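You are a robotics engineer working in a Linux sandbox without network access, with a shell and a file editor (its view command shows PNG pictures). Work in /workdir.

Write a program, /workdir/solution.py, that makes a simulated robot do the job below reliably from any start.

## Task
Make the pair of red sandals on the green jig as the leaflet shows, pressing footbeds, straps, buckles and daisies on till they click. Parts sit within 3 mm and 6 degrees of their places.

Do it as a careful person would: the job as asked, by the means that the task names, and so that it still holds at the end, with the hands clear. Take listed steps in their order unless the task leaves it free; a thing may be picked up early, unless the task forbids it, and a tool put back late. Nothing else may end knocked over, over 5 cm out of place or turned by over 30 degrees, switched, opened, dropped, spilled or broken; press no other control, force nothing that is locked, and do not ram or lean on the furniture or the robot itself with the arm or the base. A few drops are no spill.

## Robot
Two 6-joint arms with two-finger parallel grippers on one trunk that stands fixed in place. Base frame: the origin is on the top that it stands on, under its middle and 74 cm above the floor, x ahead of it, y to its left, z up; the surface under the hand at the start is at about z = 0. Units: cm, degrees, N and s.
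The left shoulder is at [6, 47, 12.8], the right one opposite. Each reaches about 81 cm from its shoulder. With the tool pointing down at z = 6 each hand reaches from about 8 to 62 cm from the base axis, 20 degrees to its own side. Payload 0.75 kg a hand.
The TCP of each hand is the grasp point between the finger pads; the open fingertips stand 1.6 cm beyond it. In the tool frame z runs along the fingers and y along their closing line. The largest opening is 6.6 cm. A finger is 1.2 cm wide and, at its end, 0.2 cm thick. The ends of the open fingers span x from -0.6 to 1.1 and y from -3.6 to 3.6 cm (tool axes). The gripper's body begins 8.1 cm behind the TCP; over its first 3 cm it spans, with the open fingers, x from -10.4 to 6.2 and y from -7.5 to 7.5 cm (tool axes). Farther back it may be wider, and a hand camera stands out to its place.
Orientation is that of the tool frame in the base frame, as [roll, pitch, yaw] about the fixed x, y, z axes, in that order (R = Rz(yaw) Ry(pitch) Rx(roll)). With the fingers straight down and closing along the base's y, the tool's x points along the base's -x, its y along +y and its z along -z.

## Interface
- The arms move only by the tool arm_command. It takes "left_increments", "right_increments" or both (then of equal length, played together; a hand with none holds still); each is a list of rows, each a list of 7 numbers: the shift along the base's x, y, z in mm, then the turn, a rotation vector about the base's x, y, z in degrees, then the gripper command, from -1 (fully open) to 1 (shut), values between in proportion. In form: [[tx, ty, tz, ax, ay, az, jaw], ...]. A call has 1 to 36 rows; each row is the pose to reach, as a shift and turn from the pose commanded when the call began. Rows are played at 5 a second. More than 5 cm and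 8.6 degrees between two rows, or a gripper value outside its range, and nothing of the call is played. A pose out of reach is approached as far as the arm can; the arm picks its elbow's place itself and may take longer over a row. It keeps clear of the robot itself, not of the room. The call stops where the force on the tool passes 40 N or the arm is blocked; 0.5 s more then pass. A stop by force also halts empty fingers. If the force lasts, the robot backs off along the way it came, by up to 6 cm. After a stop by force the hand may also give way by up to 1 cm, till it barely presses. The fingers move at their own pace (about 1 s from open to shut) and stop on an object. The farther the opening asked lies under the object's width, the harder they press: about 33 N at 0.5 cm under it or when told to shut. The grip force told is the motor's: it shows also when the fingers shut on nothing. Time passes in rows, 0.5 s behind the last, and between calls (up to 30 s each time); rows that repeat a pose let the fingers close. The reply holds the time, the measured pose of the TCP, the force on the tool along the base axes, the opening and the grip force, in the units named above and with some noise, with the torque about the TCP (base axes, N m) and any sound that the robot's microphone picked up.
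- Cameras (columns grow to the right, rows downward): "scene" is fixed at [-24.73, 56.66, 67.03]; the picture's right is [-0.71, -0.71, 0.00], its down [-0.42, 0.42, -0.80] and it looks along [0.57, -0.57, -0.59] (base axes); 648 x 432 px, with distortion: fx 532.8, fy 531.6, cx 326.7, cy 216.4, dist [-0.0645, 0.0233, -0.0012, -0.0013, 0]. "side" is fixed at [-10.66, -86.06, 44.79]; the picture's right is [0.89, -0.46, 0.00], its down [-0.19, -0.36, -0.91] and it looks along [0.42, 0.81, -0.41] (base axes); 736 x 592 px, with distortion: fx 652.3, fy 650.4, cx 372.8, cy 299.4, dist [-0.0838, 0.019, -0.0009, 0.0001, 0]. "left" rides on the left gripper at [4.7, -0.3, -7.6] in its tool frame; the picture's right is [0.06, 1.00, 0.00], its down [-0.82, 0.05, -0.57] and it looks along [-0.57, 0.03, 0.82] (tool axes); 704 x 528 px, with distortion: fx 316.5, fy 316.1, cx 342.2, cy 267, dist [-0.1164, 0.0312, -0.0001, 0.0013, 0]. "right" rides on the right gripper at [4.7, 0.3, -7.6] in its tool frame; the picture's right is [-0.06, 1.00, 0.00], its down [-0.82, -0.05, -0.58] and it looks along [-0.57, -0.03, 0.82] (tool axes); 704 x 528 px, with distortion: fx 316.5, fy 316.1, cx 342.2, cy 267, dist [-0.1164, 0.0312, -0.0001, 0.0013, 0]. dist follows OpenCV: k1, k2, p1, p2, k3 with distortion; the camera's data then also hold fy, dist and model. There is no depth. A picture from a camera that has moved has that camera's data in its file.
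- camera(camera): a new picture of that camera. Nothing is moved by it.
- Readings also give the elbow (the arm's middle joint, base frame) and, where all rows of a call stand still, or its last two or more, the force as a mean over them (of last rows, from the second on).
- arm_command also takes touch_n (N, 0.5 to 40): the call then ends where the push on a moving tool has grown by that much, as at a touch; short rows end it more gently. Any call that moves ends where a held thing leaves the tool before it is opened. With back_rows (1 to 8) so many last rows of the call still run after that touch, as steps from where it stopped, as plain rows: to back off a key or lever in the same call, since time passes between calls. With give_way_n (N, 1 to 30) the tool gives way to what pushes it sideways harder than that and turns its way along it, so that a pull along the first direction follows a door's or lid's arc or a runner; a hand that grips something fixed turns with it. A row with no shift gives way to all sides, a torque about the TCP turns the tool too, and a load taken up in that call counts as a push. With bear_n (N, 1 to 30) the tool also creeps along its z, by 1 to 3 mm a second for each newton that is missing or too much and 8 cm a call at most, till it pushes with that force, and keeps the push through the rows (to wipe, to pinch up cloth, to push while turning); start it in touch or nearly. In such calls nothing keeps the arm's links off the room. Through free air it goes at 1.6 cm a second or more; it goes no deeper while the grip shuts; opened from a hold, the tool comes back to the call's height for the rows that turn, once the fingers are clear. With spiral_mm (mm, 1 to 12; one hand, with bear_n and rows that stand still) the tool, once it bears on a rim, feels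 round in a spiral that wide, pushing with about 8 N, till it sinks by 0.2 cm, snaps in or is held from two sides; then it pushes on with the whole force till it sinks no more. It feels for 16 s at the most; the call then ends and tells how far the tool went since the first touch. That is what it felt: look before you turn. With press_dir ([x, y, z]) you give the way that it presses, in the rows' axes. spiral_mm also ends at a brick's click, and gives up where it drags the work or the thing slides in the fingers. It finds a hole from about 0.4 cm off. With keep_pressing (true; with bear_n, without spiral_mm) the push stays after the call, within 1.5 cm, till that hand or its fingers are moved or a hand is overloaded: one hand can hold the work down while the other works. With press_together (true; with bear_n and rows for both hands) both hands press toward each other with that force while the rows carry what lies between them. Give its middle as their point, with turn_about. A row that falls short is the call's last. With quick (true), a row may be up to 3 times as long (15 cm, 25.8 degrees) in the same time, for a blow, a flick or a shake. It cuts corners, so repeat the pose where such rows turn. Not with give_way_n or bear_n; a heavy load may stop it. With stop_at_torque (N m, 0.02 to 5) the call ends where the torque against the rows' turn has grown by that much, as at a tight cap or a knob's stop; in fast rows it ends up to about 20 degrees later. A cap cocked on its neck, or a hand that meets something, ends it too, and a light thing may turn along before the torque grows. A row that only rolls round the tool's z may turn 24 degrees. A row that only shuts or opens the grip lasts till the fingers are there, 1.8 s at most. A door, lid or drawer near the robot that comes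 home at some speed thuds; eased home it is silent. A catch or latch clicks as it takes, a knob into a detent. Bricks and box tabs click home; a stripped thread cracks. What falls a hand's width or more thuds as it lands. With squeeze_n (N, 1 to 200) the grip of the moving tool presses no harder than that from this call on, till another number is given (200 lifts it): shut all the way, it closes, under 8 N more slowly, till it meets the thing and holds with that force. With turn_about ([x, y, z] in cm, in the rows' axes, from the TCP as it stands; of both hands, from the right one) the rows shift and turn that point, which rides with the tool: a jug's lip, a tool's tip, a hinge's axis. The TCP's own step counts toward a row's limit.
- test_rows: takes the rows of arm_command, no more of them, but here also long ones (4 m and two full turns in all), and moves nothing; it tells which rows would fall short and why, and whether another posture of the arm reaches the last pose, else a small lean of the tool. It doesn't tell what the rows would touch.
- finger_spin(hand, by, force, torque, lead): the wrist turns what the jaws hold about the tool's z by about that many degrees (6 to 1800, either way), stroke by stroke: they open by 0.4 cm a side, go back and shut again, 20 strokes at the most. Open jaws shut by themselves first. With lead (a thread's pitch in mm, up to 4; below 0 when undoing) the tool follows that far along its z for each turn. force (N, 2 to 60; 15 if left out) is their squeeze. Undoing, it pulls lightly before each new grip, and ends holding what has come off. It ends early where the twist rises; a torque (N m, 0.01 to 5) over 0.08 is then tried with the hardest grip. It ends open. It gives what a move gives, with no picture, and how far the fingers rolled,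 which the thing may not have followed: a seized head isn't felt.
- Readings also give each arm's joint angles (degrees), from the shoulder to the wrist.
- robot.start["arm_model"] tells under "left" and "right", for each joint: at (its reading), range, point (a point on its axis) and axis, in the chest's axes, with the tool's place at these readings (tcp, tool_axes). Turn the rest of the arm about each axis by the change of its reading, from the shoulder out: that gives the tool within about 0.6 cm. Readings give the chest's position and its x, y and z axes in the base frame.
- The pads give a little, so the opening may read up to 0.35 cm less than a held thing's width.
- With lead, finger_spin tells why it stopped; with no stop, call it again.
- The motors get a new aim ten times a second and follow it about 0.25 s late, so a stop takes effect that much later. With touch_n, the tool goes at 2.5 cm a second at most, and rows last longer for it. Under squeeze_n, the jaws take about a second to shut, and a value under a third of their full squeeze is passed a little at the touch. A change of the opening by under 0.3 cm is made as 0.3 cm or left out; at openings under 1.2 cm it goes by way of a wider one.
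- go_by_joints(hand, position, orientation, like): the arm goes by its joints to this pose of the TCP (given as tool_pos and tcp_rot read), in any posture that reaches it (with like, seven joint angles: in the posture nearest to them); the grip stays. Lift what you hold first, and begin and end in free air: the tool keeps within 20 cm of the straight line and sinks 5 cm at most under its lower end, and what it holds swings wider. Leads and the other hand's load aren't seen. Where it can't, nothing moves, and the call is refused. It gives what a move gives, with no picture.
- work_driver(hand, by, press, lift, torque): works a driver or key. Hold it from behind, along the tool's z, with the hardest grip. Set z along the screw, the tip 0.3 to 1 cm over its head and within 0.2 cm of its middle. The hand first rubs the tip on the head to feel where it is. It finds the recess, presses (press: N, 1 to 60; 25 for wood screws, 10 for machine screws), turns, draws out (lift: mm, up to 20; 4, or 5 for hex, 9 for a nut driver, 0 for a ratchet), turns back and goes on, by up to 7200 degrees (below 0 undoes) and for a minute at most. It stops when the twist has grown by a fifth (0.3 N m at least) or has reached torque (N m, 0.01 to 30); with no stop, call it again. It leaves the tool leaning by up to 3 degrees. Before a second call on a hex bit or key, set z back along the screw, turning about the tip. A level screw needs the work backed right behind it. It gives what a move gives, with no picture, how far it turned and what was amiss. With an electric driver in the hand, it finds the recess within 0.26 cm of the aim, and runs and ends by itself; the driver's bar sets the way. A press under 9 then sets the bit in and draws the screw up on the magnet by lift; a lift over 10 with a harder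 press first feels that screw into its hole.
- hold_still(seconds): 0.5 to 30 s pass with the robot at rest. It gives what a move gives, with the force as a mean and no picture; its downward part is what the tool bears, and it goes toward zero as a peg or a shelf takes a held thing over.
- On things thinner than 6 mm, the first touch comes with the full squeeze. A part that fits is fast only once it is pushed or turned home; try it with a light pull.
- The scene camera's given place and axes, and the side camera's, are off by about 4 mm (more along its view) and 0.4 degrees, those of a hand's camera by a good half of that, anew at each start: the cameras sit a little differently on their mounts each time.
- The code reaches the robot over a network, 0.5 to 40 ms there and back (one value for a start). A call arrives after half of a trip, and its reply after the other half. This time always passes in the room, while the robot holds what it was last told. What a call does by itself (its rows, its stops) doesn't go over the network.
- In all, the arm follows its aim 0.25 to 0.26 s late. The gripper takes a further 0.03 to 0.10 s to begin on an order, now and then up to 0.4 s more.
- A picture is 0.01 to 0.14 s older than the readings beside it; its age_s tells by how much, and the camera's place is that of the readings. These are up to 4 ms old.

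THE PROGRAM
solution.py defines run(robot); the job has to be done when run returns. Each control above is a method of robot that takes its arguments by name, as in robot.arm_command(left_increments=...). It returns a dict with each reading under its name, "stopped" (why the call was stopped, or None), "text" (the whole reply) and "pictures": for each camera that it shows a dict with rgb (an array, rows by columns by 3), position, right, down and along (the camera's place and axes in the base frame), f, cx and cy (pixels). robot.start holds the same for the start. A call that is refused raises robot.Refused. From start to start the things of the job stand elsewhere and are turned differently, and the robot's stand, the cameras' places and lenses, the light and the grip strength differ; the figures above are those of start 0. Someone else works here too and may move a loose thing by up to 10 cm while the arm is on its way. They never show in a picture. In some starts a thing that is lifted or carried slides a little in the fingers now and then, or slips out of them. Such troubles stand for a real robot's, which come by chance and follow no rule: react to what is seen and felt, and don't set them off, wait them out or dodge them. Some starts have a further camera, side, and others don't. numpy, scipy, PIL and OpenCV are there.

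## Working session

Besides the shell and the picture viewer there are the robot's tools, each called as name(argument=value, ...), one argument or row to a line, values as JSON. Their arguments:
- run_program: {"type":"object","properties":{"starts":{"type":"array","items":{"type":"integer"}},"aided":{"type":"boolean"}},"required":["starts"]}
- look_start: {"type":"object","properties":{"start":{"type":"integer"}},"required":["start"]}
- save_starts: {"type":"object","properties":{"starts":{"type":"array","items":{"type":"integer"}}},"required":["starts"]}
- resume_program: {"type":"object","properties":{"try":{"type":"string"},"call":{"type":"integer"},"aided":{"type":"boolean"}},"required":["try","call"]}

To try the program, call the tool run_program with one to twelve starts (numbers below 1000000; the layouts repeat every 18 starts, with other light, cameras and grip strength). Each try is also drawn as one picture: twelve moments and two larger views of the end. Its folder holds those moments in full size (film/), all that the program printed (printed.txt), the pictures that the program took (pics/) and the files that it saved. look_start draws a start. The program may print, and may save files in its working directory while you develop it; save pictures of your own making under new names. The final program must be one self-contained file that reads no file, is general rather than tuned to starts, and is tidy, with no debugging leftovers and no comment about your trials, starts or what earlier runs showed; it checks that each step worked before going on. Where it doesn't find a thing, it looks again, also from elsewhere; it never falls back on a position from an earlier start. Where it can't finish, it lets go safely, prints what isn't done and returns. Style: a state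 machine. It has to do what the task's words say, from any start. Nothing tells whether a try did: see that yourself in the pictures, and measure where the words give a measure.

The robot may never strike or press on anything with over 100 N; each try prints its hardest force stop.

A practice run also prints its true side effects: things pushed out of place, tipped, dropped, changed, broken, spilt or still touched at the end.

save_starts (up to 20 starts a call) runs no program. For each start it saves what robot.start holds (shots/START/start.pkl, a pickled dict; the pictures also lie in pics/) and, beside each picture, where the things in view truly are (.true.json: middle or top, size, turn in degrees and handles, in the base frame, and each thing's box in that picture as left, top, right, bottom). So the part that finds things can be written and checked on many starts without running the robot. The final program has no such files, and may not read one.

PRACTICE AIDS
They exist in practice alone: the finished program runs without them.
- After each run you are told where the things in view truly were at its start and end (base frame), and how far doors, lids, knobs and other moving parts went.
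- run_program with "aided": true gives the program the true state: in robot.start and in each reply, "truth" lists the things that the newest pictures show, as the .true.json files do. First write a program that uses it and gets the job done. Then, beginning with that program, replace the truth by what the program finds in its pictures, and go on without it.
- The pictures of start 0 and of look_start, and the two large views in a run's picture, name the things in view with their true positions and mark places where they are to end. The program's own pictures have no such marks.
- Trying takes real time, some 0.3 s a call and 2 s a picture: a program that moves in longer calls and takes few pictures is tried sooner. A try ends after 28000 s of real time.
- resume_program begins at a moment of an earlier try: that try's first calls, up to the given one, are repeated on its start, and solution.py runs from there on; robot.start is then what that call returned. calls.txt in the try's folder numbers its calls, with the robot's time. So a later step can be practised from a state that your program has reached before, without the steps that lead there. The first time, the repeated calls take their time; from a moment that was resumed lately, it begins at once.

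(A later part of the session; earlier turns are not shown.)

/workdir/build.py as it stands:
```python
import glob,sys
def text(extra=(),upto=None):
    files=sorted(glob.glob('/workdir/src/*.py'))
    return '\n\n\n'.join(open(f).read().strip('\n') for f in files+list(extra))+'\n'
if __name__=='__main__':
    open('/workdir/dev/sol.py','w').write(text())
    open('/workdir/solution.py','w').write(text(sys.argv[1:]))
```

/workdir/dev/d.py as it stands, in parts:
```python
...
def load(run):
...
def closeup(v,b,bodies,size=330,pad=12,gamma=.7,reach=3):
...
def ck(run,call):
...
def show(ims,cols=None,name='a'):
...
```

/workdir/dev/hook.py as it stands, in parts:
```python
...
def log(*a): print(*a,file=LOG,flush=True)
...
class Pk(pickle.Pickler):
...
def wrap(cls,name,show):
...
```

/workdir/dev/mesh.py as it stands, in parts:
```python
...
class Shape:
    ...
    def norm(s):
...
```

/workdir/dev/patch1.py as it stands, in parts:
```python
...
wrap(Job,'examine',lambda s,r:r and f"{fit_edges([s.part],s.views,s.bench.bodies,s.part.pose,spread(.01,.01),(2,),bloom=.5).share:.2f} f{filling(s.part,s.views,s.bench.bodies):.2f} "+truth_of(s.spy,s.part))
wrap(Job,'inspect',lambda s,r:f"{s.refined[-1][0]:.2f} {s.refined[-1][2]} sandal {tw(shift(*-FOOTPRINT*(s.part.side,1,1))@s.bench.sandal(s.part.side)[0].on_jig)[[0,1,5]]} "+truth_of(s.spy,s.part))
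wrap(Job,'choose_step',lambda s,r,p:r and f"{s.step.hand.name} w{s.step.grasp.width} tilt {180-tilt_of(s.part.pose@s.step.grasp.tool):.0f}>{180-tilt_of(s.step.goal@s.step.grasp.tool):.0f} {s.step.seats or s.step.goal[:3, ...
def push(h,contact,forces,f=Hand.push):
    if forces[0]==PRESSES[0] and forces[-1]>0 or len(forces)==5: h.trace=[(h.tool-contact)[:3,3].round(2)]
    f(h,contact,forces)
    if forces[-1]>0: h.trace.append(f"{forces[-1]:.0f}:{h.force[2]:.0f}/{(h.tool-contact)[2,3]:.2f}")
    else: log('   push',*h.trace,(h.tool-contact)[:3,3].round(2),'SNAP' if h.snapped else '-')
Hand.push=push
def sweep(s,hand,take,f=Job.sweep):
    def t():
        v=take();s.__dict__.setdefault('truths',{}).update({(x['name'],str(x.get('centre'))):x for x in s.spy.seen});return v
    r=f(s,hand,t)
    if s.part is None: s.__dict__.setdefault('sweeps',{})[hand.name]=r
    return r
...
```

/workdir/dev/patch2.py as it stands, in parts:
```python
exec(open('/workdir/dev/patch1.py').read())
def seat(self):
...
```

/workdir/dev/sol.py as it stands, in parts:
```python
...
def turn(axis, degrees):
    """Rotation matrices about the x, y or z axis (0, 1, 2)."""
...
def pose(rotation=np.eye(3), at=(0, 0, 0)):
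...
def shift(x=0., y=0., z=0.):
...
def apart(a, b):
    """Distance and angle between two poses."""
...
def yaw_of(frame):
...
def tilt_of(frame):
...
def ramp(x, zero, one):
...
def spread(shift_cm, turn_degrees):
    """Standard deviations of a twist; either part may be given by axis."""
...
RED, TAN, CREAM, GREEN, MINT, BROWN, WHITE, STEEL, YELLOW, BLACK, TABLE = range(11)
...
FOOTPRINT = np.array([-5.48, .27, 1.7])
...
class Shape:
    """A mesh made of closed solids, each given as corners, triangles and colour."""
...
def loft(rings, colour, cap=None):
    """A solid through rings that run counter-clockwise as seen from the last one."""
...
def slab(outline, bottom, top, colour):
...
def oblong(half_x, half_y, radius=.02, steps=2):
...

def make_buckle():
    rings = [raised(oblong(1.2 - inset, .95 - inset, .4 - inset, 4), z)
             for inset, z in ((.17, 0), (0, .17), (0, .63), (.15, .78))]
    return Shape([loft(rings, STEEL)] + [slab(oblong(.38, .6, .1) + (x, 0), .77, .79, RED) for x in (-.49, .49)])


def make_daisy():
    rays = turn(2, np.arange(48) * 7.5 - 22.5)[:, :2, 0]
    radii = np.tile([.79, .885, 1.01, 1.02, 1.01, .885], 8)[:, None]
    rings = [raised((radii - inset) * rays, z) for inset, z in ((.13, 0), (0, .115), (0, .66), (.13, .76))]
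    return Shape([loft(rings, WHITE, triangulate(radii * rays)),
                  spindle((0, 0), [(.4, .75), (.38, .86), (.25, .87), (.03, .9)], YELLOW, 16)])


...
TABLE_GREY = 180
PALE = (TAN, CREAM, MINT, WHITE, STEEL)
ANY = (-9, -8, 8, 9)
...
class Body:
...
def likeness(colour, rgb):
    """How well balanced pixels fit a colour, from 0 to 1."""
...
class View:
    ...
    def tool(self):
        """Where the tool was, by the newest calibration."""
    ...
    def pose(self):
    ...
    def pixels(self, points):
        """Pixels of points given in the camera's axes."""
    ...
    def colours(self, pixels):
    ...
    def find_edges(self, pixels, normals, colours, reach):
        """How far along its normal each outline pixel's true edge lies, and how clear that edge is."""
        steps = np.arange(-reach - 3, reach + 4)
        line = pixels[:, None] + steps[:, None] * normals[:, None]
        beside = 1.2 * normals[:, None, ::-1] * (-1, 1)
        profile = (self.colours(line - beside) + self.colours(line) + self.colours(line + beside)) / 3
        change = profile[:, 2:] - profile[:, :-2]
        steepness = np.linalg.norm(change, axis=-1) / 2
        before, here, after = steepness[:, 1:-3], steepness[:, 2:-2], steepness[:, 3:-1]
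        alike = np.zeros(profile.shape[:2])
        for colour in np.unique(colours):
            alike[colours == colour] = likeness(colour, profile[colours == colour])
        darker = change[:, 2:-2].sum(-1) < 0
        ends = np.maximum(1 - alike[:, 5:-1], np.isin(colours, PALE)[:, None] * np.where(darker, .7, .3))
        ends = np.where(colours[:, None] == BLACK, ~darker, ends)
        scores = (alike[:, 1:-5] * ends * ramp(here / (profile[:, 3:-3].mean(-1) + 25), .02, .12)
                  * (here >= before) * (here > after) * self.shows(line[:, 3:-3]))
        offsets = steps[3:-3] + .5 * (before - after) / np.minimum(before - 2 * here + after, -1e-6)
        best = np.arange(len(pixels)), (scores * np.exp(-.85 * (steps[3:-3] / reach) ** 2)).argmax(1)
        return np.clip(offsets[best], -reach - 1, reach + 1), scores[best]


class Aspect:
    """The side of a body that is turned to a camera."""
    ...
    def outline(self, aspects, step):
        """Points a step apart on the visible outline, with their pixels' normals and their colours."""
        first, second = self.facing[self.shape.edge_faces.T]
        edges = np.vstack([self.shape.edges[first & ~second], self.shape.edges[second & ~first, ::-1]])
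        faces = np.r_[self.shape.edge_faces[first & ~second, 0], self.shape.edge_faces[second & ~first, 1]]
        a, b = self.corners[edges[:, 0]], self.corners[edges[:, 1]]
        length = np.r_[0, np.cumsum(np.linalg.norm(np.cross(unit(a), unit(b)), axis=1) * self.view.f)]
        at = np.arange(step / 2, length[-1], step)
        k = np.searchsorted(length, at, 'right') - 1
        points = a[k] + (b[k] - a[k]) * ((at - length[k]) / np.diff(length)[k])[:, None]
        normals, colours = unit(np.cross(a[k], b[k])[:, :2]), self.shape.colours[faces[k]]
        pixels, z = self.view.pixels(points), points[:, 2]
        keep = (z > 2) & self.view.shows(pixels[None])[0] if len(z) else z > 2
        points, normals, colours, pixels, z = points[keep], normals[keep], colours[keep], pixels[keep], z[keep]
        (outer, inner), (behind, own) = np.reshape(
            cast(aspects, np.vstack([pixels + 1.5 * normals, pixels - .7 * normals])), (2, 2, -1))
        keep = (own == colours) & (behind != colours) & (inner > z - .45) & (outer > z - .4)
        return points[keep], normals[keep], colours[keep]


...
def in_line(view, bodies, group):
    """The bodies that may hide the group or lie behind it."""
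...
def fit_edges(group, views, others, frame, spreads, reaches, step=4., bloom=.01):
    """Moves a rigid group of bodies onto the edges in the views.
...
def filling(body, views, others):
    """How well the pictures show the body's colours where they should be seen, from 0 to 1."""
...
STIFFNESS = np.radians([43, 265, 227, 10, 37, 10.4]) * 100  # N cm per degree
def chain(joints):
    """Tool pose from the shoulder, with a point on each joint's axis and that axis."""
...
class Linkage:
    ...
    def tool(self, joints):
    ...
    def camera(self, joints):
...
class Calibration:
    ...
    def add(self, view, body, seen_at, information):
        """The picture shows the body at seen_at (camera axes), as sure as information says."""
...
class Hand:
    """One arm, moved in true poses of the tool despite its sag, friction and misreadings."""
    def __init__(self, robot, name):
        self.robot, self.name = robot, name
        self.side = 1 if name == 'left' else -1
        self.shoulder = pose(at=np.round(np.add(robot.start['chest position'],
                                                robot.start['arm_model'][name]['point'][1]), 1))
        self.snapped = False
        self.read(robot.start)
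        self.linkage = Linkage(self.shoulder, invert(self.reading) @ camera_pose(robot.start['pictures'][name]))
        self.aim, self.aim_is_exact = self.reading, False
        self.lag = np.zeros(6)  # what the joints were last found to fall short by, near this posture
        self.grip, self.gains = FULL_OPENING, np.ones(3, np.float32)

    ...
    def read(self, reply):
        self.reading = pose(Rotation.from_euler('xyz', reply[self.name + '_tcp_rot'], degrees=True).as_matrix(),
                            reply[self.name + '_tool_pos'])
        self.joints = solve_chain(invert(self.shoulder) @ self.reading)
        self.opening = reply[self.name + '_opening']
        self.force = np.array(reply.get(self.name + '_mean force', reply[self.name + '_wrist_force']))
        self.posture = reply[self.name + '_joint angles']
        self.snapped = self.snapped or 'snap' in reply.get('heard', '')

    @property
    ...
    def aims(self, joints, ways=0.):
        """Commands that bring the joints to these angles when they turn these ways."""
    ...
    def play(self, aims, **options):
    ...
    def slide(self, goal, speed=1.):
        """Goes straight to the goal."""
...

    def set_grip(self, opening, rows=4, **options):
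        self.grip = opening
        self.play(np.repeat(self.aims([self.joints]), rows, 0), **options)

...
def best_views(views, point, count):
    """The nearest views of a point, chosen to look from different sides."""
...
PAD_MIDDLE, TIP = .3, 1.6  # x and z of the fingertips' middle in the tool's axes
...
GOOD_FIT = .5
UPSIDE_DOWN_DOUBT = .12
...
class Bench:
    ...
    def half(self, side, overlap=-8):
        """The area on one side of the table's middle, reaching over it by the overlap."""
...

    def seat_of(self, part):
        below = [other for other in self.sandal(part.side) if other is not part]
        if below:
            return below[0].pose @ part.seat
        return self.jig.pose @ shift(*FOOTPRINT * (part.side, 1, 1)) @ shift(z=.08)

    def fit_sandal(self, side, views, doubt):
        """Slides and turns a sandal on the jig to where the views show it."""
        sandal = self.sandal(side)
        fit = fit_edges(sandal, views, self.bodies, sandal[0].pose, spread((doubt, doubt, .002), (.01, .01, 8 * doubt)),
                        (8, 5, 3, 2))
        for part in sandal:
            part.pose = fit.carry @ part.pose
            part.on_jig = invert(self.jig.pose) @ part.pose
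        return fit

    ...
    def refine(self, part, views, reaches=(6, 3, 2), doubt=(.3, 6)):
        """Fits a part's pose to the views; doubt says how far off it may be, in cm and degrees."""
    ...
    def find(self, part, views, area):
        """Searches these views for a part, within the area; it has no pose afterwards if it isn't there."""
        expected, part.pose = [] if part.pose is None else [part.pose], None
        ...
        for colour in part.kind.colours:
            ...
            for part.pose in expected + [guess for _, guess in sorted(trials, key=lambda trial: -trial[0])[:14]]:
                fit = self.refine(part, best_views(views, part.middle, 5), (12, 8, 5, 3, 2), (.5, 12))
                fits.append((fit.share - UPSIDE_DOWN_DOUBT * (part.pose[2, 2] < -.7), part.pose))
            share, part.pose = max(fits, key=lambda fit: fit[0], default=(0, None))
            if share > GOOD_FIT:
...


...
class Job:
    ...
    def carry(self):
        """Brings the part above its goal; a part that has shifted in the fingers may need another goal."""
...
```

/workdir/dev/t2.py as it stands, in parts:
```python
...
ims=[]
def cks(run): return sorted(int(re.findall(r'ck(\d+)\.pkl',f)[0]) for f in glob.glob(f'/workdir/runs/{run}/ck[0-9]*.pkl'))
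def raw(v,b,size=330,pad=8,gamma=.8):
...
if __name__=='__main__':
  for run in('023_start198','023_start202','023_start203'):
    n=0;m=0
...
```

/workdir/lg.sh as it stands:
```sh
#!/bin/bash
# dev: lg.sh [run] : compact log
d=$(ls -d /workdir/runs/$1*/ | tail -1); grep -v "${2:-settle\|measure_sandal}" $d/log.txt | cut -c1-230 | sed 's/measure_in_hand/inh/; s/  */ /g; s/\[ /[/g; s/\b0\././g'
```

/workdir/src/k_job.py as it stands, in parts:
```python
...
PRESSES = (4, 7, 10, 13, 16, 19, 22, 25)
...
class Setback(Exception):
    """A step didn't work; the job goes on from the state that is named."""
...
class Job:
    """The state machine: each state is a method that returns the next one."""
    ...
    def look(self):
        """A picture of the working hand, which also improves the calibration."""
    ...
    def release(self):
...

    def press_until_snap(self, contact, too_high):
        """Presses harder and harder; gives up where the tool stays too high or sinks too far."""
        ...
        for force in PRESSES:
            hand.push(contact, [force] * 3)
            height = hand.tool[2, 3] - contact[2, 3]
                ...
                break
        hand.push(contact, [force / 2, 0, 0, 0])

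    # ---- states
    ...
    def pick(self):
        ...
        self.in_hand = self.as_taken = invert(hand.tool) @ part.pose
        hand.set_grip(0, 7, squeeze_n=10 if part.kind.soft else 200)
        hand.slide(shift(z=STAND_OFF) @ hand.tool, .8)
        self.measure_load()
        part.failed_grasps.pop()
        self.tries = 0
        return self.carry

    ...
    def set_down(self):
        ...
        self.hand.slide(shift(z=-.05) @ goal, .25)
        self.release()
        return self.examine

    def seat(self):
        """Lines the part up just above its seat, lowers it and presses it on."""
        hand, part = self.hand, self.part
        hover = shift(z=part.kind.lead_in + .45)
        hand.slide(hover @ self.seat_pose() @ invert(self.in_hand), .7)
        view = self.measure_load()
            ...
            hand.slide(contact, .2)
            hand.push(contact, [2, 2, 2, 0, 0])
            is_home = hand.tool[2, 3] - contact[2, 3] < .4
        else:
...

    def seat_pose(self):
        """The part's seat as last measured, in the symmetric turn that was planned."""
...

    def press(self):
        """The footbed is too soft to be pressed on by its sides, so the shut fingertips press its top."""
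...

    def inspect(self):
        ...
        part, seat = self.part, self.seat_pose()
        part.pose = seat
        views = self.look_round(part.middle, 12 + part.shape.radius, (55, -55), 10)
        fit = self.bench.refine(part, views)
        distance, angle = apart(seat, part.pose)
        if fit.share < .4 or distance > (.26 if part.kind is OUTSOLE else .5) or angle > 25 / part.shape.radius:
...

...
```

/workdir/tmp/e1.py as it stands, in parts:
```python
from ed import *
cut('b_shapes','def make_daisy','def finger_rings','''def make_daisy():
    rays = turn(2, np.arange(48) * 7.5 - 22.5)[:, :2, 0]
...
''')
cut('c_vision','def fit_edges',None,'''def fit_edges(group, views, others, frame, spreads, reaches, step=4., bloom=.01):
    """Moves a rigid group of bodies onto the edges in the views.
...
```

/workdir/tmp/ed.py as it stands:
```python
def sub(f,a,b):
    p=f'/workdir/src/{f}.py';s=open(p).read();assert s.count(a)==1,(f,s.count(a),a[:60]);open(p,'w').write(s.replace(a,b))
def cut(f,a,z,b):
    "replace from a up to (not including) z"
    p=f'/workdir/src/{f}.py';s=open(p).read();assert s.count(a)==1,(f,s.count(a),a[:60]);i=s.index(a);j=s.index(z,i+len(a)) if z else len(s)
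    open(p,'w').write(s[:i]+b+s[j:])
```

View /workdir/tmp/a.png

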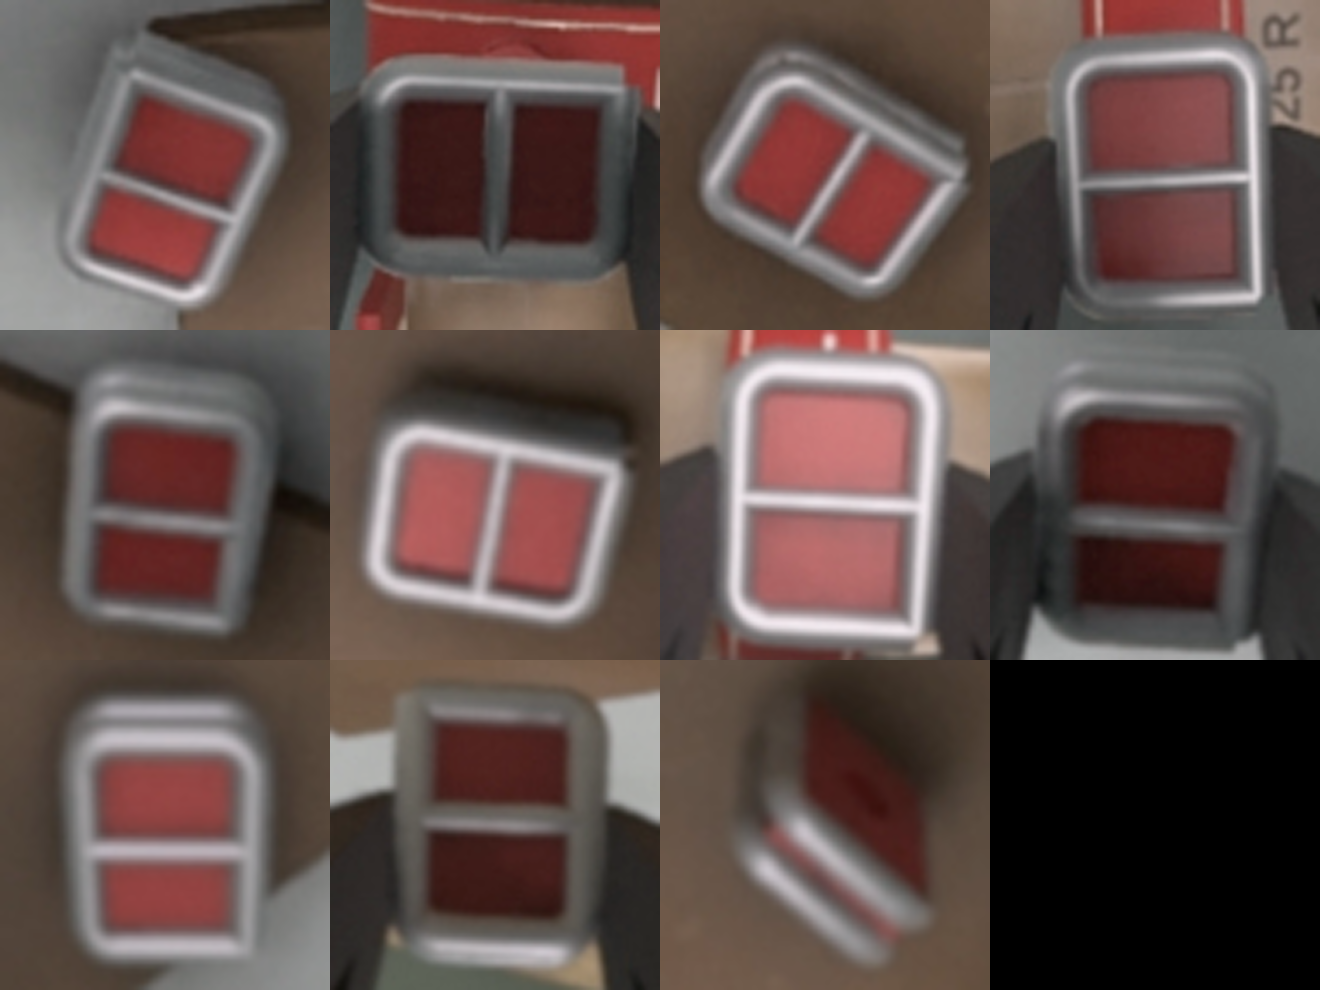

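```bash
cd /workdir && grep -A12 '"buckle"' shots/0/pics/000_scene.true.json | tr -d ' \n' | cut -c1-200; echo; cat > tmp/e2.py <<'EOF'
from ed import *
cut('b_shapes','def make_buckle','def make_daisy','''def make_buckle(hx=.9, hy=.65, corner=.15, r=.15, z=.65, core=.62, rb=.11, zb=.68):
    """A red core in two steel hoops, with a bar across its top."""
    circle = turn(2, np.arange(10) * 36)[:, :2, 0]
    rim = oblong(hx, hy, corner, 4)
    away = np.repeat(turn(2, np.add.outer(np.arange(4) * 90, np.linspace(0, 90, 4)).ravel())[:, None, :2, 0], 10, 1)
    hoops = [np.dstack([rim[:, None] + r * (1 + circle[:, :1]) * away, np.tile(height + r * circle[:, 1], (16, 1))])
             for height in (.22, z)]
    bar = [np.insert(rb * circle + (0, zb), 1, y, axis=1) for y in (.8, -.8)]
    return Shape([loft(hoop[np.arange(17) % 16, ::-1], STEEL) for hoop in hoops]
                 + [loft(bar, STEEL), slab(oblong(1.05, .8), 0, .45, RED), slab(rim, .45, core, RED)])


''')
sub('c_vision',"PALE = (TAN, CREAM, MINT, WHITE, STEEL)","PALE = (TAN, CREAM, MINT, WHITE)")
sub('c_vision',"""        steepness = np.linalg.norm(change, axis=-1) / 2
""","""        steel = colours[:, None] == STEEL
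        steepness = np.where(steel, change @ (1, -.5, -.5), np.linalg.norm(change, axis=-1) / 2)
""")
sub('c_vision',"""        darker = change""","""        alike = np.where(steel, 1 - likeness(RED, profile), alike) if steel.any() else alike
        darker = change""")
sub('c_vision','''        """Points a step apart on the visible outline, with their pixels' normals and their colours."""
''','''        """Points a step apart on the visible outline, with their pixels' normals and their colours.

        Steel gleams too much to show its outline, save where it borders on red.
        """
''')
sub('c_vision',"""        return points[keep], normals[keep], colours[keep]
""","""        keep &= (colours != STEEL) | (behind == RED)
        inlaid = (colours == RED) & (behind == STEEL)
        normals[inlaid], colours[inlaid] = -normals[inlaid], STEEL
        return points[keep], normals[keep], colours[keep]
""")
EOF
cd tmp && python e2.py && cd .. && python build.py dev/hook.py && cd dev && cat > t3.py <<'EOF'
from t2 import *
import sol
G=[]
for run in [os.path.basename(x) for x in sorted(glob.glob('/workdir/runs/023*')+glob.glob('/workdir/runs/019*'))]:
    L=open(f'/workdir/runs/{run}/log.txt').read()
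    marks=[(int(a),b) for a,b in re.findall(r'\[(\d+)\] examine (.*)',L)]
    for c in cks(run):
        if 'buckle' not in ([b for a,b in marks if a<=c] or [''])[-1]: continue
        j=ck(run,c);st=j.state.__name__
        if j.part.kind.name!='buckle': continue
        others=[Body(b.shape,b.pose) for b in j.bench.bodies if b is not j.part and np.linalg.norm(b.middle-j.part.middle)<b.shape.radius+8]
        if st=='plan': G.append((run[-3:],c,'table',j.views,j.part.pose,others))
        if st in('seat','carry','set_down') and j.in_hand is not None: G.append((run[-3:],c,'hand',[j.last_view],j.last_view.tool@j.in_hand,others))
print(len(G),sum(g[2]=='table' for g in G));sol.Pk(open('/workdir/tmp/buckles.pkl','wb')).dump(G)
EOF
python t3.py; cat > t4.py <<'EOF'
from t2 import *
import sol
ck('023_start198',cks('023_start198')[0])
class Up(pickle.Unpickler):
    def persistent_load(s,i): return getattr(sol,i[4:]) if i[:4]=='cls:' else None
G=Up(open('/workdir/tmp/buckles.pkl','rb')).load()
def fit(g,shape,P=None,reach=(8,5,3,2)):
    P=g[4] if P is None else P
    if P[2,2]<-.7: P=shift(*Body(shape,P).middle)@pose(turn(2,yaw_of(P)))@shift(*-shape.middle)
    b=Body(shape,P);f=fit_edges([b],g[3],g[5],shift(*b.middle),spread(.4,8),reach,2.,.5);return Body(shape,f.carry@P),f
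if __name__=='__main__':
    S=make_buckle();ims=[]
    for g in G[::4]:
        b,f=fit(g,S);print(g[:3],round(f.share,2),f.count,b.middle,round(tilt_of(b.pose)))
        ims.append(closeup(g[3][0],b,g[5]+[b],300,6))
    show(ims[:12],4)
EOF
python t4.py
```

```text
{"time_s":0.0,"things":[{"name":"sandaljig","centre":[35.5,-5.0,1.3],"size":[23.0,21.5,2.5],"yaw":-90.0,"tilt":0,"foot_top_z":[0.0,2.5],"box":[255,180,407,280]},{"name":"leftchildoutsole","centre":[40

114 32
('185', 622, 'table') 0.95 243 [29.18 43.7   1.23] 1
('185', 656, 'hand') 0.83 223 [30.58 10.5  12.71] 1
('185', 710, 'hand') 0.92 196 [ 41.56 -33.75   5.7 ] 4
('188', 761, 'hand') 0.84 224 [34.81  5.3  13.37] 7
('190', 633, 'table') 0.94 221 [40.19 40.93  1.26] 4
('190', 689, 'hand') 0.94 200 [ 28.43 -36.2    5.27] 28
('198', 725, 'hand') 0.89 269 [35.25  0.7  13.41] 4
('198', 777, 'hand') 0.96 240 [ 35.02 -11.27  13.41] 12
('199', 744, 'table') 0.94 224 [ 33.18 -36.57   1.21] 4
('199', 799, 'hand') 0.76 191 [ 32.87 -32.73   6.5 ] 88
('200', 712, 'hand') 0.9 278 [30.29 10.75 13.3 ] 4
('200', 777, 'hand') 0.87 228 [30.12 -1.25 13.33] 4
('200', 805, 'hand') 0.94 195 [ 14.27 -19.     4.76] 8
('200', 855, 'hand') 0.35 220 [30.17 -1.73 11.18] 8
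('200', 912, 'hand') 0.87 228 [30.28 -0.91 13.49] 19
('200', 949, 'hand') 0.95 233 [30.1  -0.77 13.99] 11
('200', 999, 'hand') 0.96 200 [14.14 19.16  4.64] 8
('201', 654, 'table') 0.95 230 [42.5  43.32  1.23] 2
('201', 724, 'table') 0.93 219 [ 34.83 -29.49   1.24] 5
('201', 767, 'hand') 0.42 185 [ 34.11 -32.78   5.83] 26
('201', 797, 'hand') 0.96 255 [30.75 -0.64 13.57] 4
('202', 702, 'hand') 0.15 141 [32.96 33.8   6.12] 1
('202', 747, 'hand') 0.81 230 [35.55  5.87 13.27] 25
('202', 784, 'hand') 0.93 257 [35.5   5.56 13.89] 8
('202', 831, 'hand') 0.97 214 [14.04 19.05  4.69] 5
('202', 884, 'hand') 0.96 265 [35.29  5.38 13.93] 2
('202', 928, 'hand') 0.46 102 [ 33.04 -32.86   6.36] 86
('203', 670, 'table') 0.92 244 [29.26 43.69  1.23] 2
('203', 709, 'table') 0.34 213 [35.13 33.2   1.87] 81
```

View /workdir/tmp/a.png

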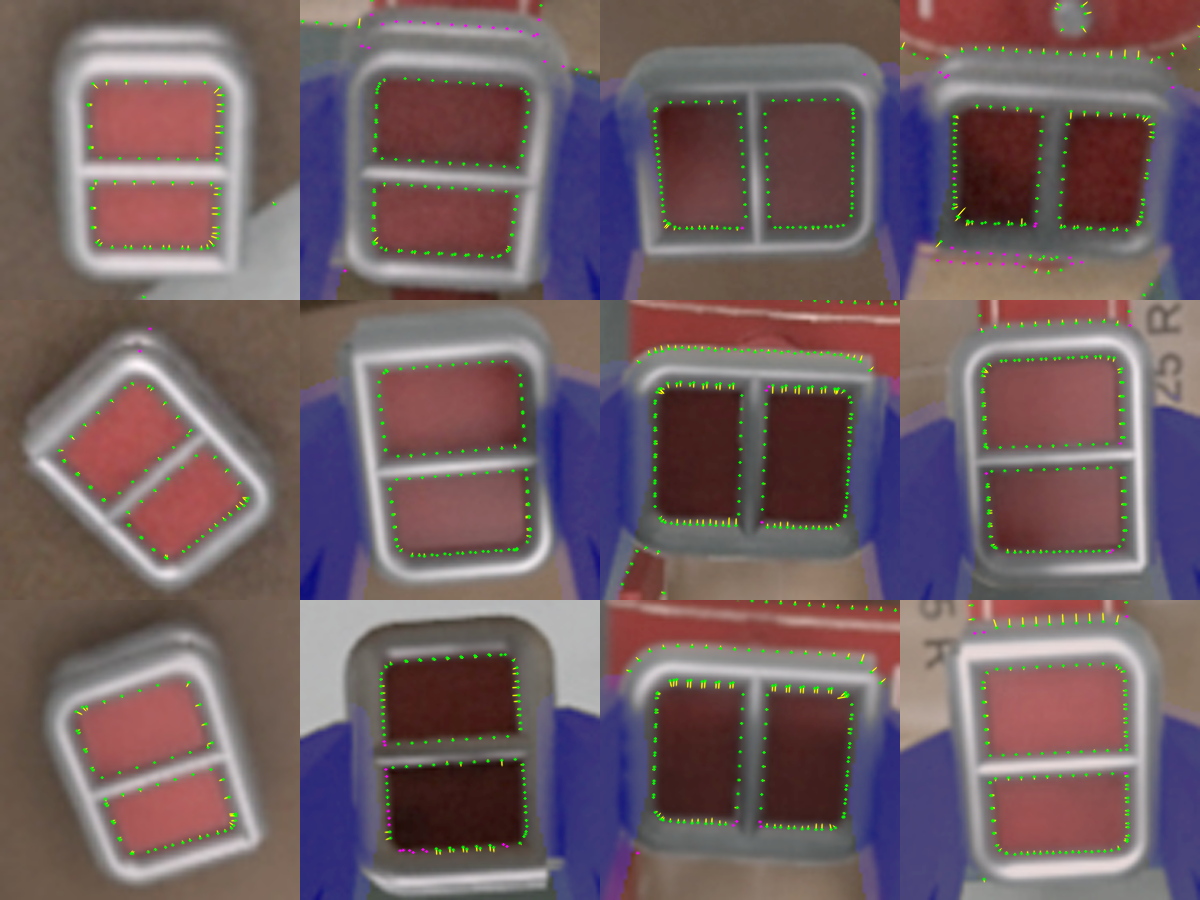

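```bash
cd /workdir/dev && cat > t5.py <<'EOF'
from t4 import *
S=make_buckle();H=[]
for g in G:
    b,f=fit(g,S)
    if f.share>.8 and tilt_of(b.pose)<35 and (g[2]=='table' or len(H)%2==0 or True): H.append([g,b.pose])
T=[h for h in H if h[0][2]=='table'];I=[h for h in H if h[0][2]=='hand'][::3];H=T+I
print(len(T),len(I))
def cost(p,keep=False):
    S=make_buckle(*p);tot=n=0
    for h in H:
        g,P=h;b=Body(S,P);f=fit_edges([b],g[3],g[5],shift(*b.middle),spread(.4,3),(2,2),2.,.01);b.pose=f.carry@P
        if keep: h[1]=b.pose
        for v in g[3]:
            A=[Aspect(v,x) for x in [b]+in_line(v,g[5],[b])];pts,nn,c=A[0].outline(A,1.5)
            o,w=v.find_edges(v.pixels(pts),nn,c,3);m=w>.12;tot+=np.log1p((o[m]/.5)**2).sum();n+=m.sum()
    return tot/n
p=np.array([.88,.62,.15,.17,.63,.62,.11,.68]);best=cost(p,True);print(best,flush=True)
for step in(.03,.02,.012):
    for k in(0,1,2,3,5,6,7):
        for s in(step,-step):
            ok=False
            while True:
                q=p.copy();q[k]+=s*(2 if k in(2,5,7) else 1);c=cost(q)
                if c>=best: break
                p,best,ok=q,c,True
            if ok: break
    best=cost(p,True);print(step,p.round(3).tolist(),best,flush=True)
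print('table z',[(round(P[2,3],2),round(tilt_of(P))) for g,P in T])
EOF
time python t5.py
```

```text
27 24
0.30789324272174895
0.03 [0.88, 0.62, 0.15, 0.17, 0.63, 0.62, 0.11, 0.68] 0.30684302935184404
0.02 [0.88, 0.6, 0.15, 0.17, 0.63, 0.62, 0.11, 0.68] 0.2798433456559289
0.012 [0.868, 0.6, 0.126, 0.17, 0.63, 0.62, 0.11, 0.68] 0.2483348598440286
table z [(np.float64(0.83), 1), (np.float64(0.79), 0), (np.float64(0.86), 1), (np.float64(0.85), 0), (np.float64(0.88), 1), (np.float64(0.53), 22), (np.float64(0.81), 1), (np.float64(0.89), 0), (np.float64(0.89), 1), (np.float64(0.82), 0), (np.float64(0.89), 1), (np.float64(0.8), 30), (np.float64(0.02), 1), (np.float64(0.03), 1), (np.float64(0.08), 1), (np.float64(0.06), 1), (np.float64(0.84), 1), (np.float64(0.86), 1), (np.float64(0.85), 0), (np.float64(0.87), 2), (np.float64(0.84), 2), (np.float64(0.07), 2), (np.float64(0.02), 1), (np.float64(0.05), 1), (np.float64(0.85), 0), (np.float64(0.85), 1), (np.float64(0.83), 1)]
real	1m32.734s
user	2m24.465s
sys	0m37.931s
```

```bash
cd /workdir && cat > tmp/e3.py <<'EOF'
from ed import *
cut('b_shapes','def make_buckle','def make_daisy','''def make_buckle():
    """A red core in two steel hoops, with a bar across its top."""
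    circle, path = turn(2, np.arange(10) * 36)[:, :2, 0], oblong(1.038, .77, .296, 4)
    away = (path - oblong(.868, .6, .126, 4))[:, None]
    hoops = [np.dstack([path[:, None] + circle[:, :1] * away, np.tile(z + .17 * circle[:, 1], (len(path), 1))])
             for z in (.22, .63)]
    bar = [np.insert(.11 * circle + (0, .68), 1, y, axis=1) for y in (.77, -.77)]
    return Shape([loft(np.r_[hoop, hoop[:1]][:, ::-1], STEEL) for hoop in hoops] + [loft(bar, STEEL)]
                 + [slab(oblong(1.04, .77), 0, .45, RED), slab(path - away[:, 0], .45, .62, RED)])


''')
EOF
cd tmp && python e3.py && cd .. && sed -n 790,799p runs/023_start198/calls.txt | cut -c1-100; cat > solution.py <<'EOF'
def run(robot):
    print(robot.start['text'][:700]); print({k:v for k,v in robot.start.items() if k in('heard','stopped')})
    for c in ('right','side'):
        try:
            for t in robot.camera(camera=c)['truth']:
                if t.get('centre') and abs(t['centre'][1]+10.5)<2: print(t['name'],t['centre'],t['yaw'],t['tilt'],t.get('foot_top_z'))
        except Exception as e: print(e)
EOF
```

```text
790 1195.1 s arm_command
791 1196.2 s arm_command
792 1197.4 s arm_command
793 1198.5 s arm_command
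794 1199.8 s arm_command
795 1201.1 s arm_command
796 1203.6 s arm_command
797 1203.7 s test_rows
798 1205.8 s arm_command
799 1205.8 s camera
```

resume_program(
  try="023_start198",
  call=794,
  aided=true,
)

```text
start 198: the program ran to its end; ended at 1200 s after 2 calls; force stops 0; side effects: sd buckle r is still touched; picture: runs/024_start198/film.png
truly, at the start (base frame, cm): sandal jig middle [35.4, -5.0, 1.3], turned -90.0 degrees; left child outsole middle [40.2, 14.0, 2.3], turned -90.0 degrees; right child outsole middle [40.2, -24.0, 2.3], turned -90.0 degrees; left child footbed middle [42.2, 24.4, 2.4], turned -78.0 degrees; heel strap middle [25.3, 15.4, 3.1], turned 5.0 degrees; left instep strap middle [27.1, 23.7, 1.9], turned 22.0 degrees; buckle middle [23.2, 10.1, 1.2], turned -27.0 degrees; left toe strap middle [28.6, 35.8, 1.3], turned -175.0 degrees; daisy button middle [40.9, 34.6, 1.3], turned -117.0 degrees; right child footbed middle [40.2, -33.7, 2.4], turned -90.0 degrees; heel strap middle [26.7, -24.7, 3.1], turned 87.0 degrees; right instep strap middle [25.0, -33.0, 1.9], turned 18.0 degrees; buckle middle [45.9, -42.1, 1.2], turned -173.0 degrees; right toe strap middle [21.4, -43.9, 1.3], turned -116.0 degrees; daisy button middle [34.8, -43.0, 1.3], turned 73.0 degrees; left sandal board middle [36.0, 22.5, 0.8], turned -90.0 degrees
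truly, at the end (base frame, cm): sandal jig middle [35.4, -5.0, 1.3], turned -90.0 degrees; left child outsole middle [35.7, 0.6, 2.6], turned -90.0 degrees; right child outsole middle [35.6, -10.5, 2.6], turned -90.0 degrees; left child footbed middle [35.7, 0.6, 3.7], turned -90.0 degrees; heel strap middle [29.6, 0.6, 5.7], turned -90.0 degrees; left instep strap middle [35.2, 0.6, 6.1], turned -90.0 degrees; buckle middle [35.2, 0.9, 8.7], turned 90.0 degrees; left toe strap middle [39.3, 0.5, 5.6], turned -91.0 degrees; daisy button middle [41.1, 34.8, 1.3], turned -117.0 degrees; right child footbed middle [35.6, -10.5, 3.7], turned -89.0 degrees; heel strap middle [29.5, -10.6, 5.7], turned -89.0 degrees; right instep strap middle [35.1, -10.6, 6.1], turned -89.0 degrees; buckle middle [35.2, -10.9, 8.9], turned -90.0 degrees; right toe strap middle [39.2, -10.4, 5.5], turned -89.0 degrees; daisy button middle [34.8, -43.0, 1.3], turned 73.0 degrees; right sandal board middle [36.0, -32.5, 0.8], turned -90.0 degrees
t: 1199.8
left_tool_pos: [30.89, 45.34, 20.06]
left_tcp_rot: [179.2, -1.3, -177.4]
left_wrist_force: [-0.2, 0.1, 0.3]
left_mean force: [0.1, -0.29, 0.0]
left_ft_torque: [0.03, 0.03, 0.0]
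left_opening: 6.6
left_gripper_force: 0.2
left_joint angles: [4.4, -19.6, 0.0, 115.4, -0.6, 85.6, 7.0]
left_elbow: [1.59, 47.29, 43.11]
right_tool_pos: [34.81, -9.67, 9.88]
right_tcp_rot: [-179.2, -11.7, -87.0]
right_wrist_force: [7.9, 12.9, 5.4]
right_mean force: [6.77, 10.86, 6.12]
right_ft_torque: [-0.02, 0.18, -0.05]
right_opening: 1.82
right_gripper_force: 32.4
right_joint angles: [55.6, 31.4, 0.0, 69.9, -7.8, 87.6, -36.6]
right_elbow: [17.69, -29.92, 35.3]
right joints allow a turn about the tool's z o
{'stopped': None, 'heard': 'pop'}
right child outsole [35.6, -10.5, 2.6] -90.0 0 [1.8, 3.3]
right child footbed [35.6, -10.5, 3.7] -89.0 0 [2.8, 4.5]
heel strap [29.5, -10.6, 5.7] -89.0 0 [3.4, 8.0]
right instep strap [35.1, -10.6, 6.1] -89.0 0 [3.4, 8.7]
buckle [35.2, -10.9, 8.9] -90.0 7 [8.3, 9.4]
right toe strap [39.2, -10.4, 5.5] -89.0 0 [3.4, 7.7]
right child outsole [35.6, -10.5, 2.6] -90.0 0 [1.8, 3.3]
right child footbed [35.6, -10.5, 3.7] -89.0 0 [2.8, 4.5]
heel strap [29.5, -10.6, 5.7] -89.0 0 [3.4, 8.0]
right instep strap [35.1, -10.6, 6.1] -89.0 0 [3.4, 8.7]
buckle [35.2, -10.9, 8.9] -90.0 7 [8.3, 9.4]
right toe strap [39.2, -10.4, 5.5] -89.0 0 [3.4, 7.7]
```

```bash
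cd /workdir && python go.py >/dev/null; ./lg.sh 023_start199 | grep -A7 "examine right buckle$" | cut -c1-130 | head -14; ./lg.sh 023_start201 | grep -B1 -A3 "not where" | cut -c1-130;  ./lg.sh 023_start203 | grep -B1 -A3 "toe strap: Setback" | cut -c1-130; cd dev; cat > f3.py <<'EOF'
from d import *
import sol,os
def surveys(pat='*'):
    for f in sorted(glob.glob(f'/workdir/runs/{pat}/cksurvey.pkl')):
        run=f.split('/')[-2];yield run,ck(run,'survey')
def nearest(j,part):
    c=[t for t in j.truths.values() if part.kind.name in t['name'] and 'centre' in t]
    if part.pose is None or not c: return None,9
    t=min(c,key=lambda t:np.linalg.norm(part.middle-t['centre']));return t,np.linalg.norm(part.middle-t['centre'])
if __name__=='__main__':
  for run,j in surveys(sys.argv[1]):
    b=j.bench;out=[];t0=time.time()
    for p in b.parts: p.pose=None
    for p in b.parts:
        V=j.sweeps['left' if p.side>0 else 'right'];f=b.find(p,V,b.half(p.side))
        if not f: out.append(f'{p.name} MISSING');continue
        t,e=nearest(j,p);fl=filling(p,best_views(V,p.middle,5),b.bodies)
        bad=e>1.1 or abs(t['tilt']-min(tilt_of(p.pose),180))>12
        if bad or p.kind.small or f.share<.6 or fl<.6: out.append(f"{p.name[0]}{p.kind.name[0]} {f.share:.2f}/{fl:.2f}"+(f" BAD e{e:.1f} t{t['tilt']} me {p.middle} t{tilt_of(p.pose):.0f}" if bad else ''))
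    print(run[-3:],round(time.time()-t0),'; '.join(out).replace('0.','.'),flush=True)
EOF
python f3.py '023*'
```

```text
[738] examine right buckle
 examine .79 f0.56 true [33.5, -37.0, 1.2] y-90.0 t0 me [33.18 -36.55 1.21] y-89 t180
 choose_step right w1.9 tilt 37>52 [32.93 -32.61 2. ]
 measure_load .66/.88 [-.1 -.05 .76 -1.43 -3.78 -.12] o1.8
 choose_step right w1.9 tilt 38>49 [32.93 -32.61 2. ]
 measure_load .66/.72 [-.17 -.04 -.15 .28 1.1 -.04] o1.8
[764] examine right buckle
!! [771] examine right buckle: Setback it is not where it was
[783] examine right buckle
 examine .43 f0.09 true [33.3, -32.7, 2.0] y104.0 t90 me [32.95 -32.34 2.05] y-56 t90
 choose_step right w1.9 tilt 53>38 True
 measure_load .80 [.07 -.01 -.02 -.19 -1.42 -.21] o1.8
 measure_load .88 [-.03 -.01 .11 -.55 -.8 -.39] o1.8
 measure_load .84 [-.05 -.02 .08 -1.1 .54 -.26] o1.8
[698] examine right buckle
!! [706] examine right buckle: Setback it is not where it was
[718] examine right buckle
 examine .77 f0.57 true [33.8, -29.5, 1.2] y105.0 t0 me [34.84 -29.49 1.27] y-75 t180
 choose_step right w1.9 tilt 38>52 [33.8 -32.66 2. ]
[477] examine left toe strap
!! [485] examine left toe strap: Setback it is not where it was
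[497] examine left toe strap
 examine .76 f0.85 true [31.1, 52.3, .8] y118.0 t90 me [31.84 52.46 .8 ] y117 t90
 choose_step left w6.4 tilt 38>52 [12. 19. .]
198 51 lb .95/.78; rb .97/.80; ld .87/.81; rd .86/.84
199 70 lo .92/.82 BAD e1.2 t0 me [38.94 2.75  2.27] t0; lf .90/.97 BAD e1.3 t0 me [38.83 3.49  2.46] t0; lh .86/.96 BAD e1.2 t0 me [24.86 2.67  3.1 ] t0; li .86/.98 BAD e1.3 t90 me [25.56 29.58  1.96] t90; lt .86/.96 BAD e1.3 t90 me [38.6  38.36  1.6 ] t90; lb .95/.79 BAD e1.4 t0 me [32.02 38.77  1.29] t0; right buckle MISSING; ld .83/.68 BAD e1.3 t0 me [21.31 39.77  1.27] t0; rd .87/.77
200 68 lb .97/.83; rb .96/.85; ld .90/.64; rd .84/.66
201 74 rt .88/.88 BAD e1.1 t90 me [  9.7  -33.13   .82] t90; lb .95/.83; rb .96/.82 BAD e1.1 t0 me [ 43.93 -32.14   1.32] t0; ld .90/.73; rd .80/.67
202 79 lb .97/.80; rb .98/.80; ld .86/.62; rd .81/.91
203 68 li .60/.97; lb .94/.84; rb .97/.83; ld .87/.47; rd .81/.75
```

```bash
cd /workdir && cat > tmp/e4.py <<'EOF'
from ed import *
sub('i_bench',"""                fit = self.refine(part, best_views(views, part.middle, 5), (12, 8, 5, 3, 2), (.5, 12))
                fits.append((fit.share - UPSIDE_DOWN_DOUBT * (part.pose[2, 2] < -.7), part.pose))
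""","""                near = best_views(views, part.middle, 5)
                share = self.refine(part, near, (12, 8, 5, 3, 2), (.5, 12)).share
                if share > GOOD_FIT:
                    doubt = .5 * ramp(filling(part, near, others), .6, 0) + UPSIDE_DOWN_DOUBT * (part.pose[2, 2] < -.7)
                    fits.append((share - doubt, part.pose))
""")
sub('f_hand',"""        self.snapped = self.snapped or 'snap' in reply.get('heard', '')
""","""        heard = reply.get('heard', '')
        self.snapped = (self.snapped or 'snap' in heard) and 'pop' not in heard
""")
sub('f_hand',"        self.snapped = False\n","        self.snapped = False  # a part was heard to click on, and not to pop off again\n")
cut('f_hand','    def push','    def set_grip','''    def push(self, over, force):
        """Presses straight down with this force, from its present height over that pose."""
        joints = self.linkage.joints(shift(z=self.tool[2, 3] - over[2, 3]) @ over)
        tool, points, axes = chain(joints)
        give = np.cross(axes, tool[:3, 3] + TIP * tool[:3, 2] - points)[:, 2] / -STIFFNESS
        self.play(self.aims([joints] * 3, np.clip(give / .01, -1, 1)) + force * give)

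''')
sub('k_job',"hand.push(contact, [force] * 3)","hand.push(contact, force)")
sub('k_job',"        hand.push(contact, [force / 2, 0, 0, 0])\n","")
sub('k_job',"hand.push(contact, [2, 2, 2, 0, 0])","hand.push(contact, 2)")
sub('k_job',"""        hand.set_grip(0, 7, squeeze_n=10 if part.kind.soft else 200)
""","""        hand.set_grip(0, 7, squeeze_n=10 if part.kind.soft else 200)
        if self.holds_fast():
            self.release()
            self.bench.accept(part, self.views)
            return self.choose
""")
sub('k_job',"""    def press_until_snap""",'''    def holds_fast(self):
        """If the part in the grip lies in its place, pulls lightly and looks whether the sandal comes along."""
        hand, part, start = self.hand, self.part, self.hand.tool
        sandal = self.bench.sandal(part.side)
        if not sandal or apart(self.bench.seat_of(part), part.pose)[0] > .6:
            return False
        hand.slide(shift(z=.6) @ start, .2)
        view = self.look()
        others = [body for body in self.bench.bodies if body not in sandal]
        stays, comes = [fit_edges([Body(below.shape, lift @ below.pose) for below in sandal], [view], others, start,
                                  spread(.06, .5), (5, 3, 2)).share for lift in (np.eye(4), hand.tool @ invert(start))]
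        if comes > stays:
            hand.slide(start, .2)
        return comes > stays

    def press_until_snap''')
sub('k_job',"""            self.release()
            return self.press if part.kind is FOOTBED and not hand.snapped else self.inspect
""","""            self.release()
            if part.kind is OUTSOLE or hand.snapped:
                return self.inspect
            if part.kind is FOOTBED:
                return self.press
            raise Setback('it has popped off again', self.examine)
""")
cut('k_job',"    def seat_pose(self):","    def press(self)","")
import re
p='/workdir/src/k_job.py';s=open(p).read()
s=s.replace("self.seat_pose()","self.bench.seat_of(part)");open(p,'w').write(s)
sub('k_job',"""        part, seat = self.part, self.bench.seat_of(part)
        part.pose = seat
""","""        part = self.part
        seat = part.pose = self.bench.seat_of(part)
""")
sub('k_job',"""        part.pose = seat
        part.on_jig = invert(self.bench.jig.pose) @ seat
        self.bench.fit_sandal(part.side, views, .3)
""","""        self.bench.accept(part, views)
""")
sub('k_job',"""        hover = shift(z=part.kind.lead_in + .45)
""","""        hover = shift(z=part.kind.lead_in + .45)
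""")
cut('i_bench',"    def seat_of","    def fit_sandal",'''    def seat_of(self, part):
        """Where a part belongs; of the turns that look the same, the one nearest to how it is now."""
        below, fold = self.sandal(part.side), 360 / part.kind.folds
        if not below:
            return self.jig.pose @ shift(*FOOTPRINT * (part.side, 1, 1)) @ shift(z=.08)
        seat = below[0].pose @ part.seat
        return seat @ pose(turn(2, fold * round(yaw_of(invert(seat) @ part.pose) / fold)))

    def accept(self, part, views):
        """The part is on; the views show where that has left the sandal."""
        part.pose = self.seat_of(part)
        part.on_jig = invert(self.jig.pose) @ part.pose
        self.fit_sandal(part.side, views, .3)

''')
EOF
cd tmp && python e4.py && cd .. && python - <<'EOF'
p='/workdir/dev/patch1.py';s=open(p).read()
i=s.index('def push(');j=s.index('def sweep(')
s=s[:i]+'''def push(h,contact,force,f=Hand.push):
    if force<=PRESSES[0]: h.trace=[(h.tool-contact)[:3,3].round(2)]
    f(h,contact,force);h.trace.append(f"{force:.0f}:{h.force[2]:.0f}/{(h.tool-contact)[2,3]:.2f}")
    if force==2: log('   push',*h.trace)
Hand.push=push
def pus(s,contact,high,f=Job.press_until_snap):
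    f(s,contact,high);h=s.hand;log('   push',*h.trace,(h.tool-contact)[:2,3].round(2),'SNAP' if h.snapped else '-')
Job.press_until_snap=pus
wrap(Job,'holds_fast',lambda s,r:r or None)
'''+s[j:]
s=s.replace("f\"{s.refined[-1][0]:.2f} {s.refined[-1][2]}","r and f\"{s.refined[-1][0]:.2f} {s.refined[-1][2]}")
open(p,'w').write(s)
EOF
python go.py; cd dev; cat > t6.py <<'EOF'
from t2 import *
for run,cs in(('023_start203',(690,730)),('023_start199',(770,800)),('023_start201',(720,790)),('023_start202',(660,700))):
  for c in cks(run):
    if cs[0]<c<cs[1]:
        j=ck(run,c)
        if j.state.__name__=='plan':
            p=j.part;m=p.middle;p.pose=None;f=j.bench.find(p,j.views,m[:2,None]+(-4,4))
            print(run,c,f and (round(f.share,2),round(filling(p,j.views,j.bench.bodies),2),p.middle,round(tilt_of(p.pose)),p.pose[2,:3]))
EOF
python t6.py
```

```text
dry run ok: go_by_joints
023_start203 697 (np.float64(0.65), np.float64(0.68), array([35.07, 33.1 ,  1.83]), 90, array([-1., -0.,  0.]))
023_start203 709 (np.float64(0.66), np.float64(0.67), array([35.09, 33.11,  1.85]), 90, array([-1., -0.,  0.]))
023_start203 721 (np.float64(0.65), np.float64(0.65), array([35.07, 33.11,  1.87]), 90, array([-1., -0.,  0.]))
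023_start199 789 None
023_start201 724 (np.float64(0.96), np.float64(0.88), array([ 34.85, -29.48,   1.25]), 0, array([0., 0., 1.]))
023_start201 757 (np.float64(0.58), np.float64(0.75), array([ 33.74, -32.3 ,   1.95]), 90, array([-1., -0., -0.]))
023_start201 784 (np.float64(0.96), np.float64(0.88), array([ 34.  , -33.11,   1.24]), 0, array([ 0., -0.,  1.]))
023_start202 687 (np.float64(0.96), np.float64(0.87), array([22.58, 35.24,  1.26]), 0, array([-0., -0.,  1.]))
```

```bash
cd /workdir/dev; cat > t7.py <<'EOF'
from t2 import *
ims=[]
for run,c in(('023_start203',697),('023_start199',789),('023_start201',757)):
    j=ck(run,c);p=j.part;m=p.middle;P=p.pose;p.pose=None;f=j.bench.find(p,j.views,m[:2,None]+(-4,4))
    if p.pose is None: p.pose=P
    for v in j.views: ims+=[raw(v,p,280,8),closeup(v,p,j.bench.bodies,280,8)]
show(ims,4)
EOF
python t7.py
```

```text
(no output)
```

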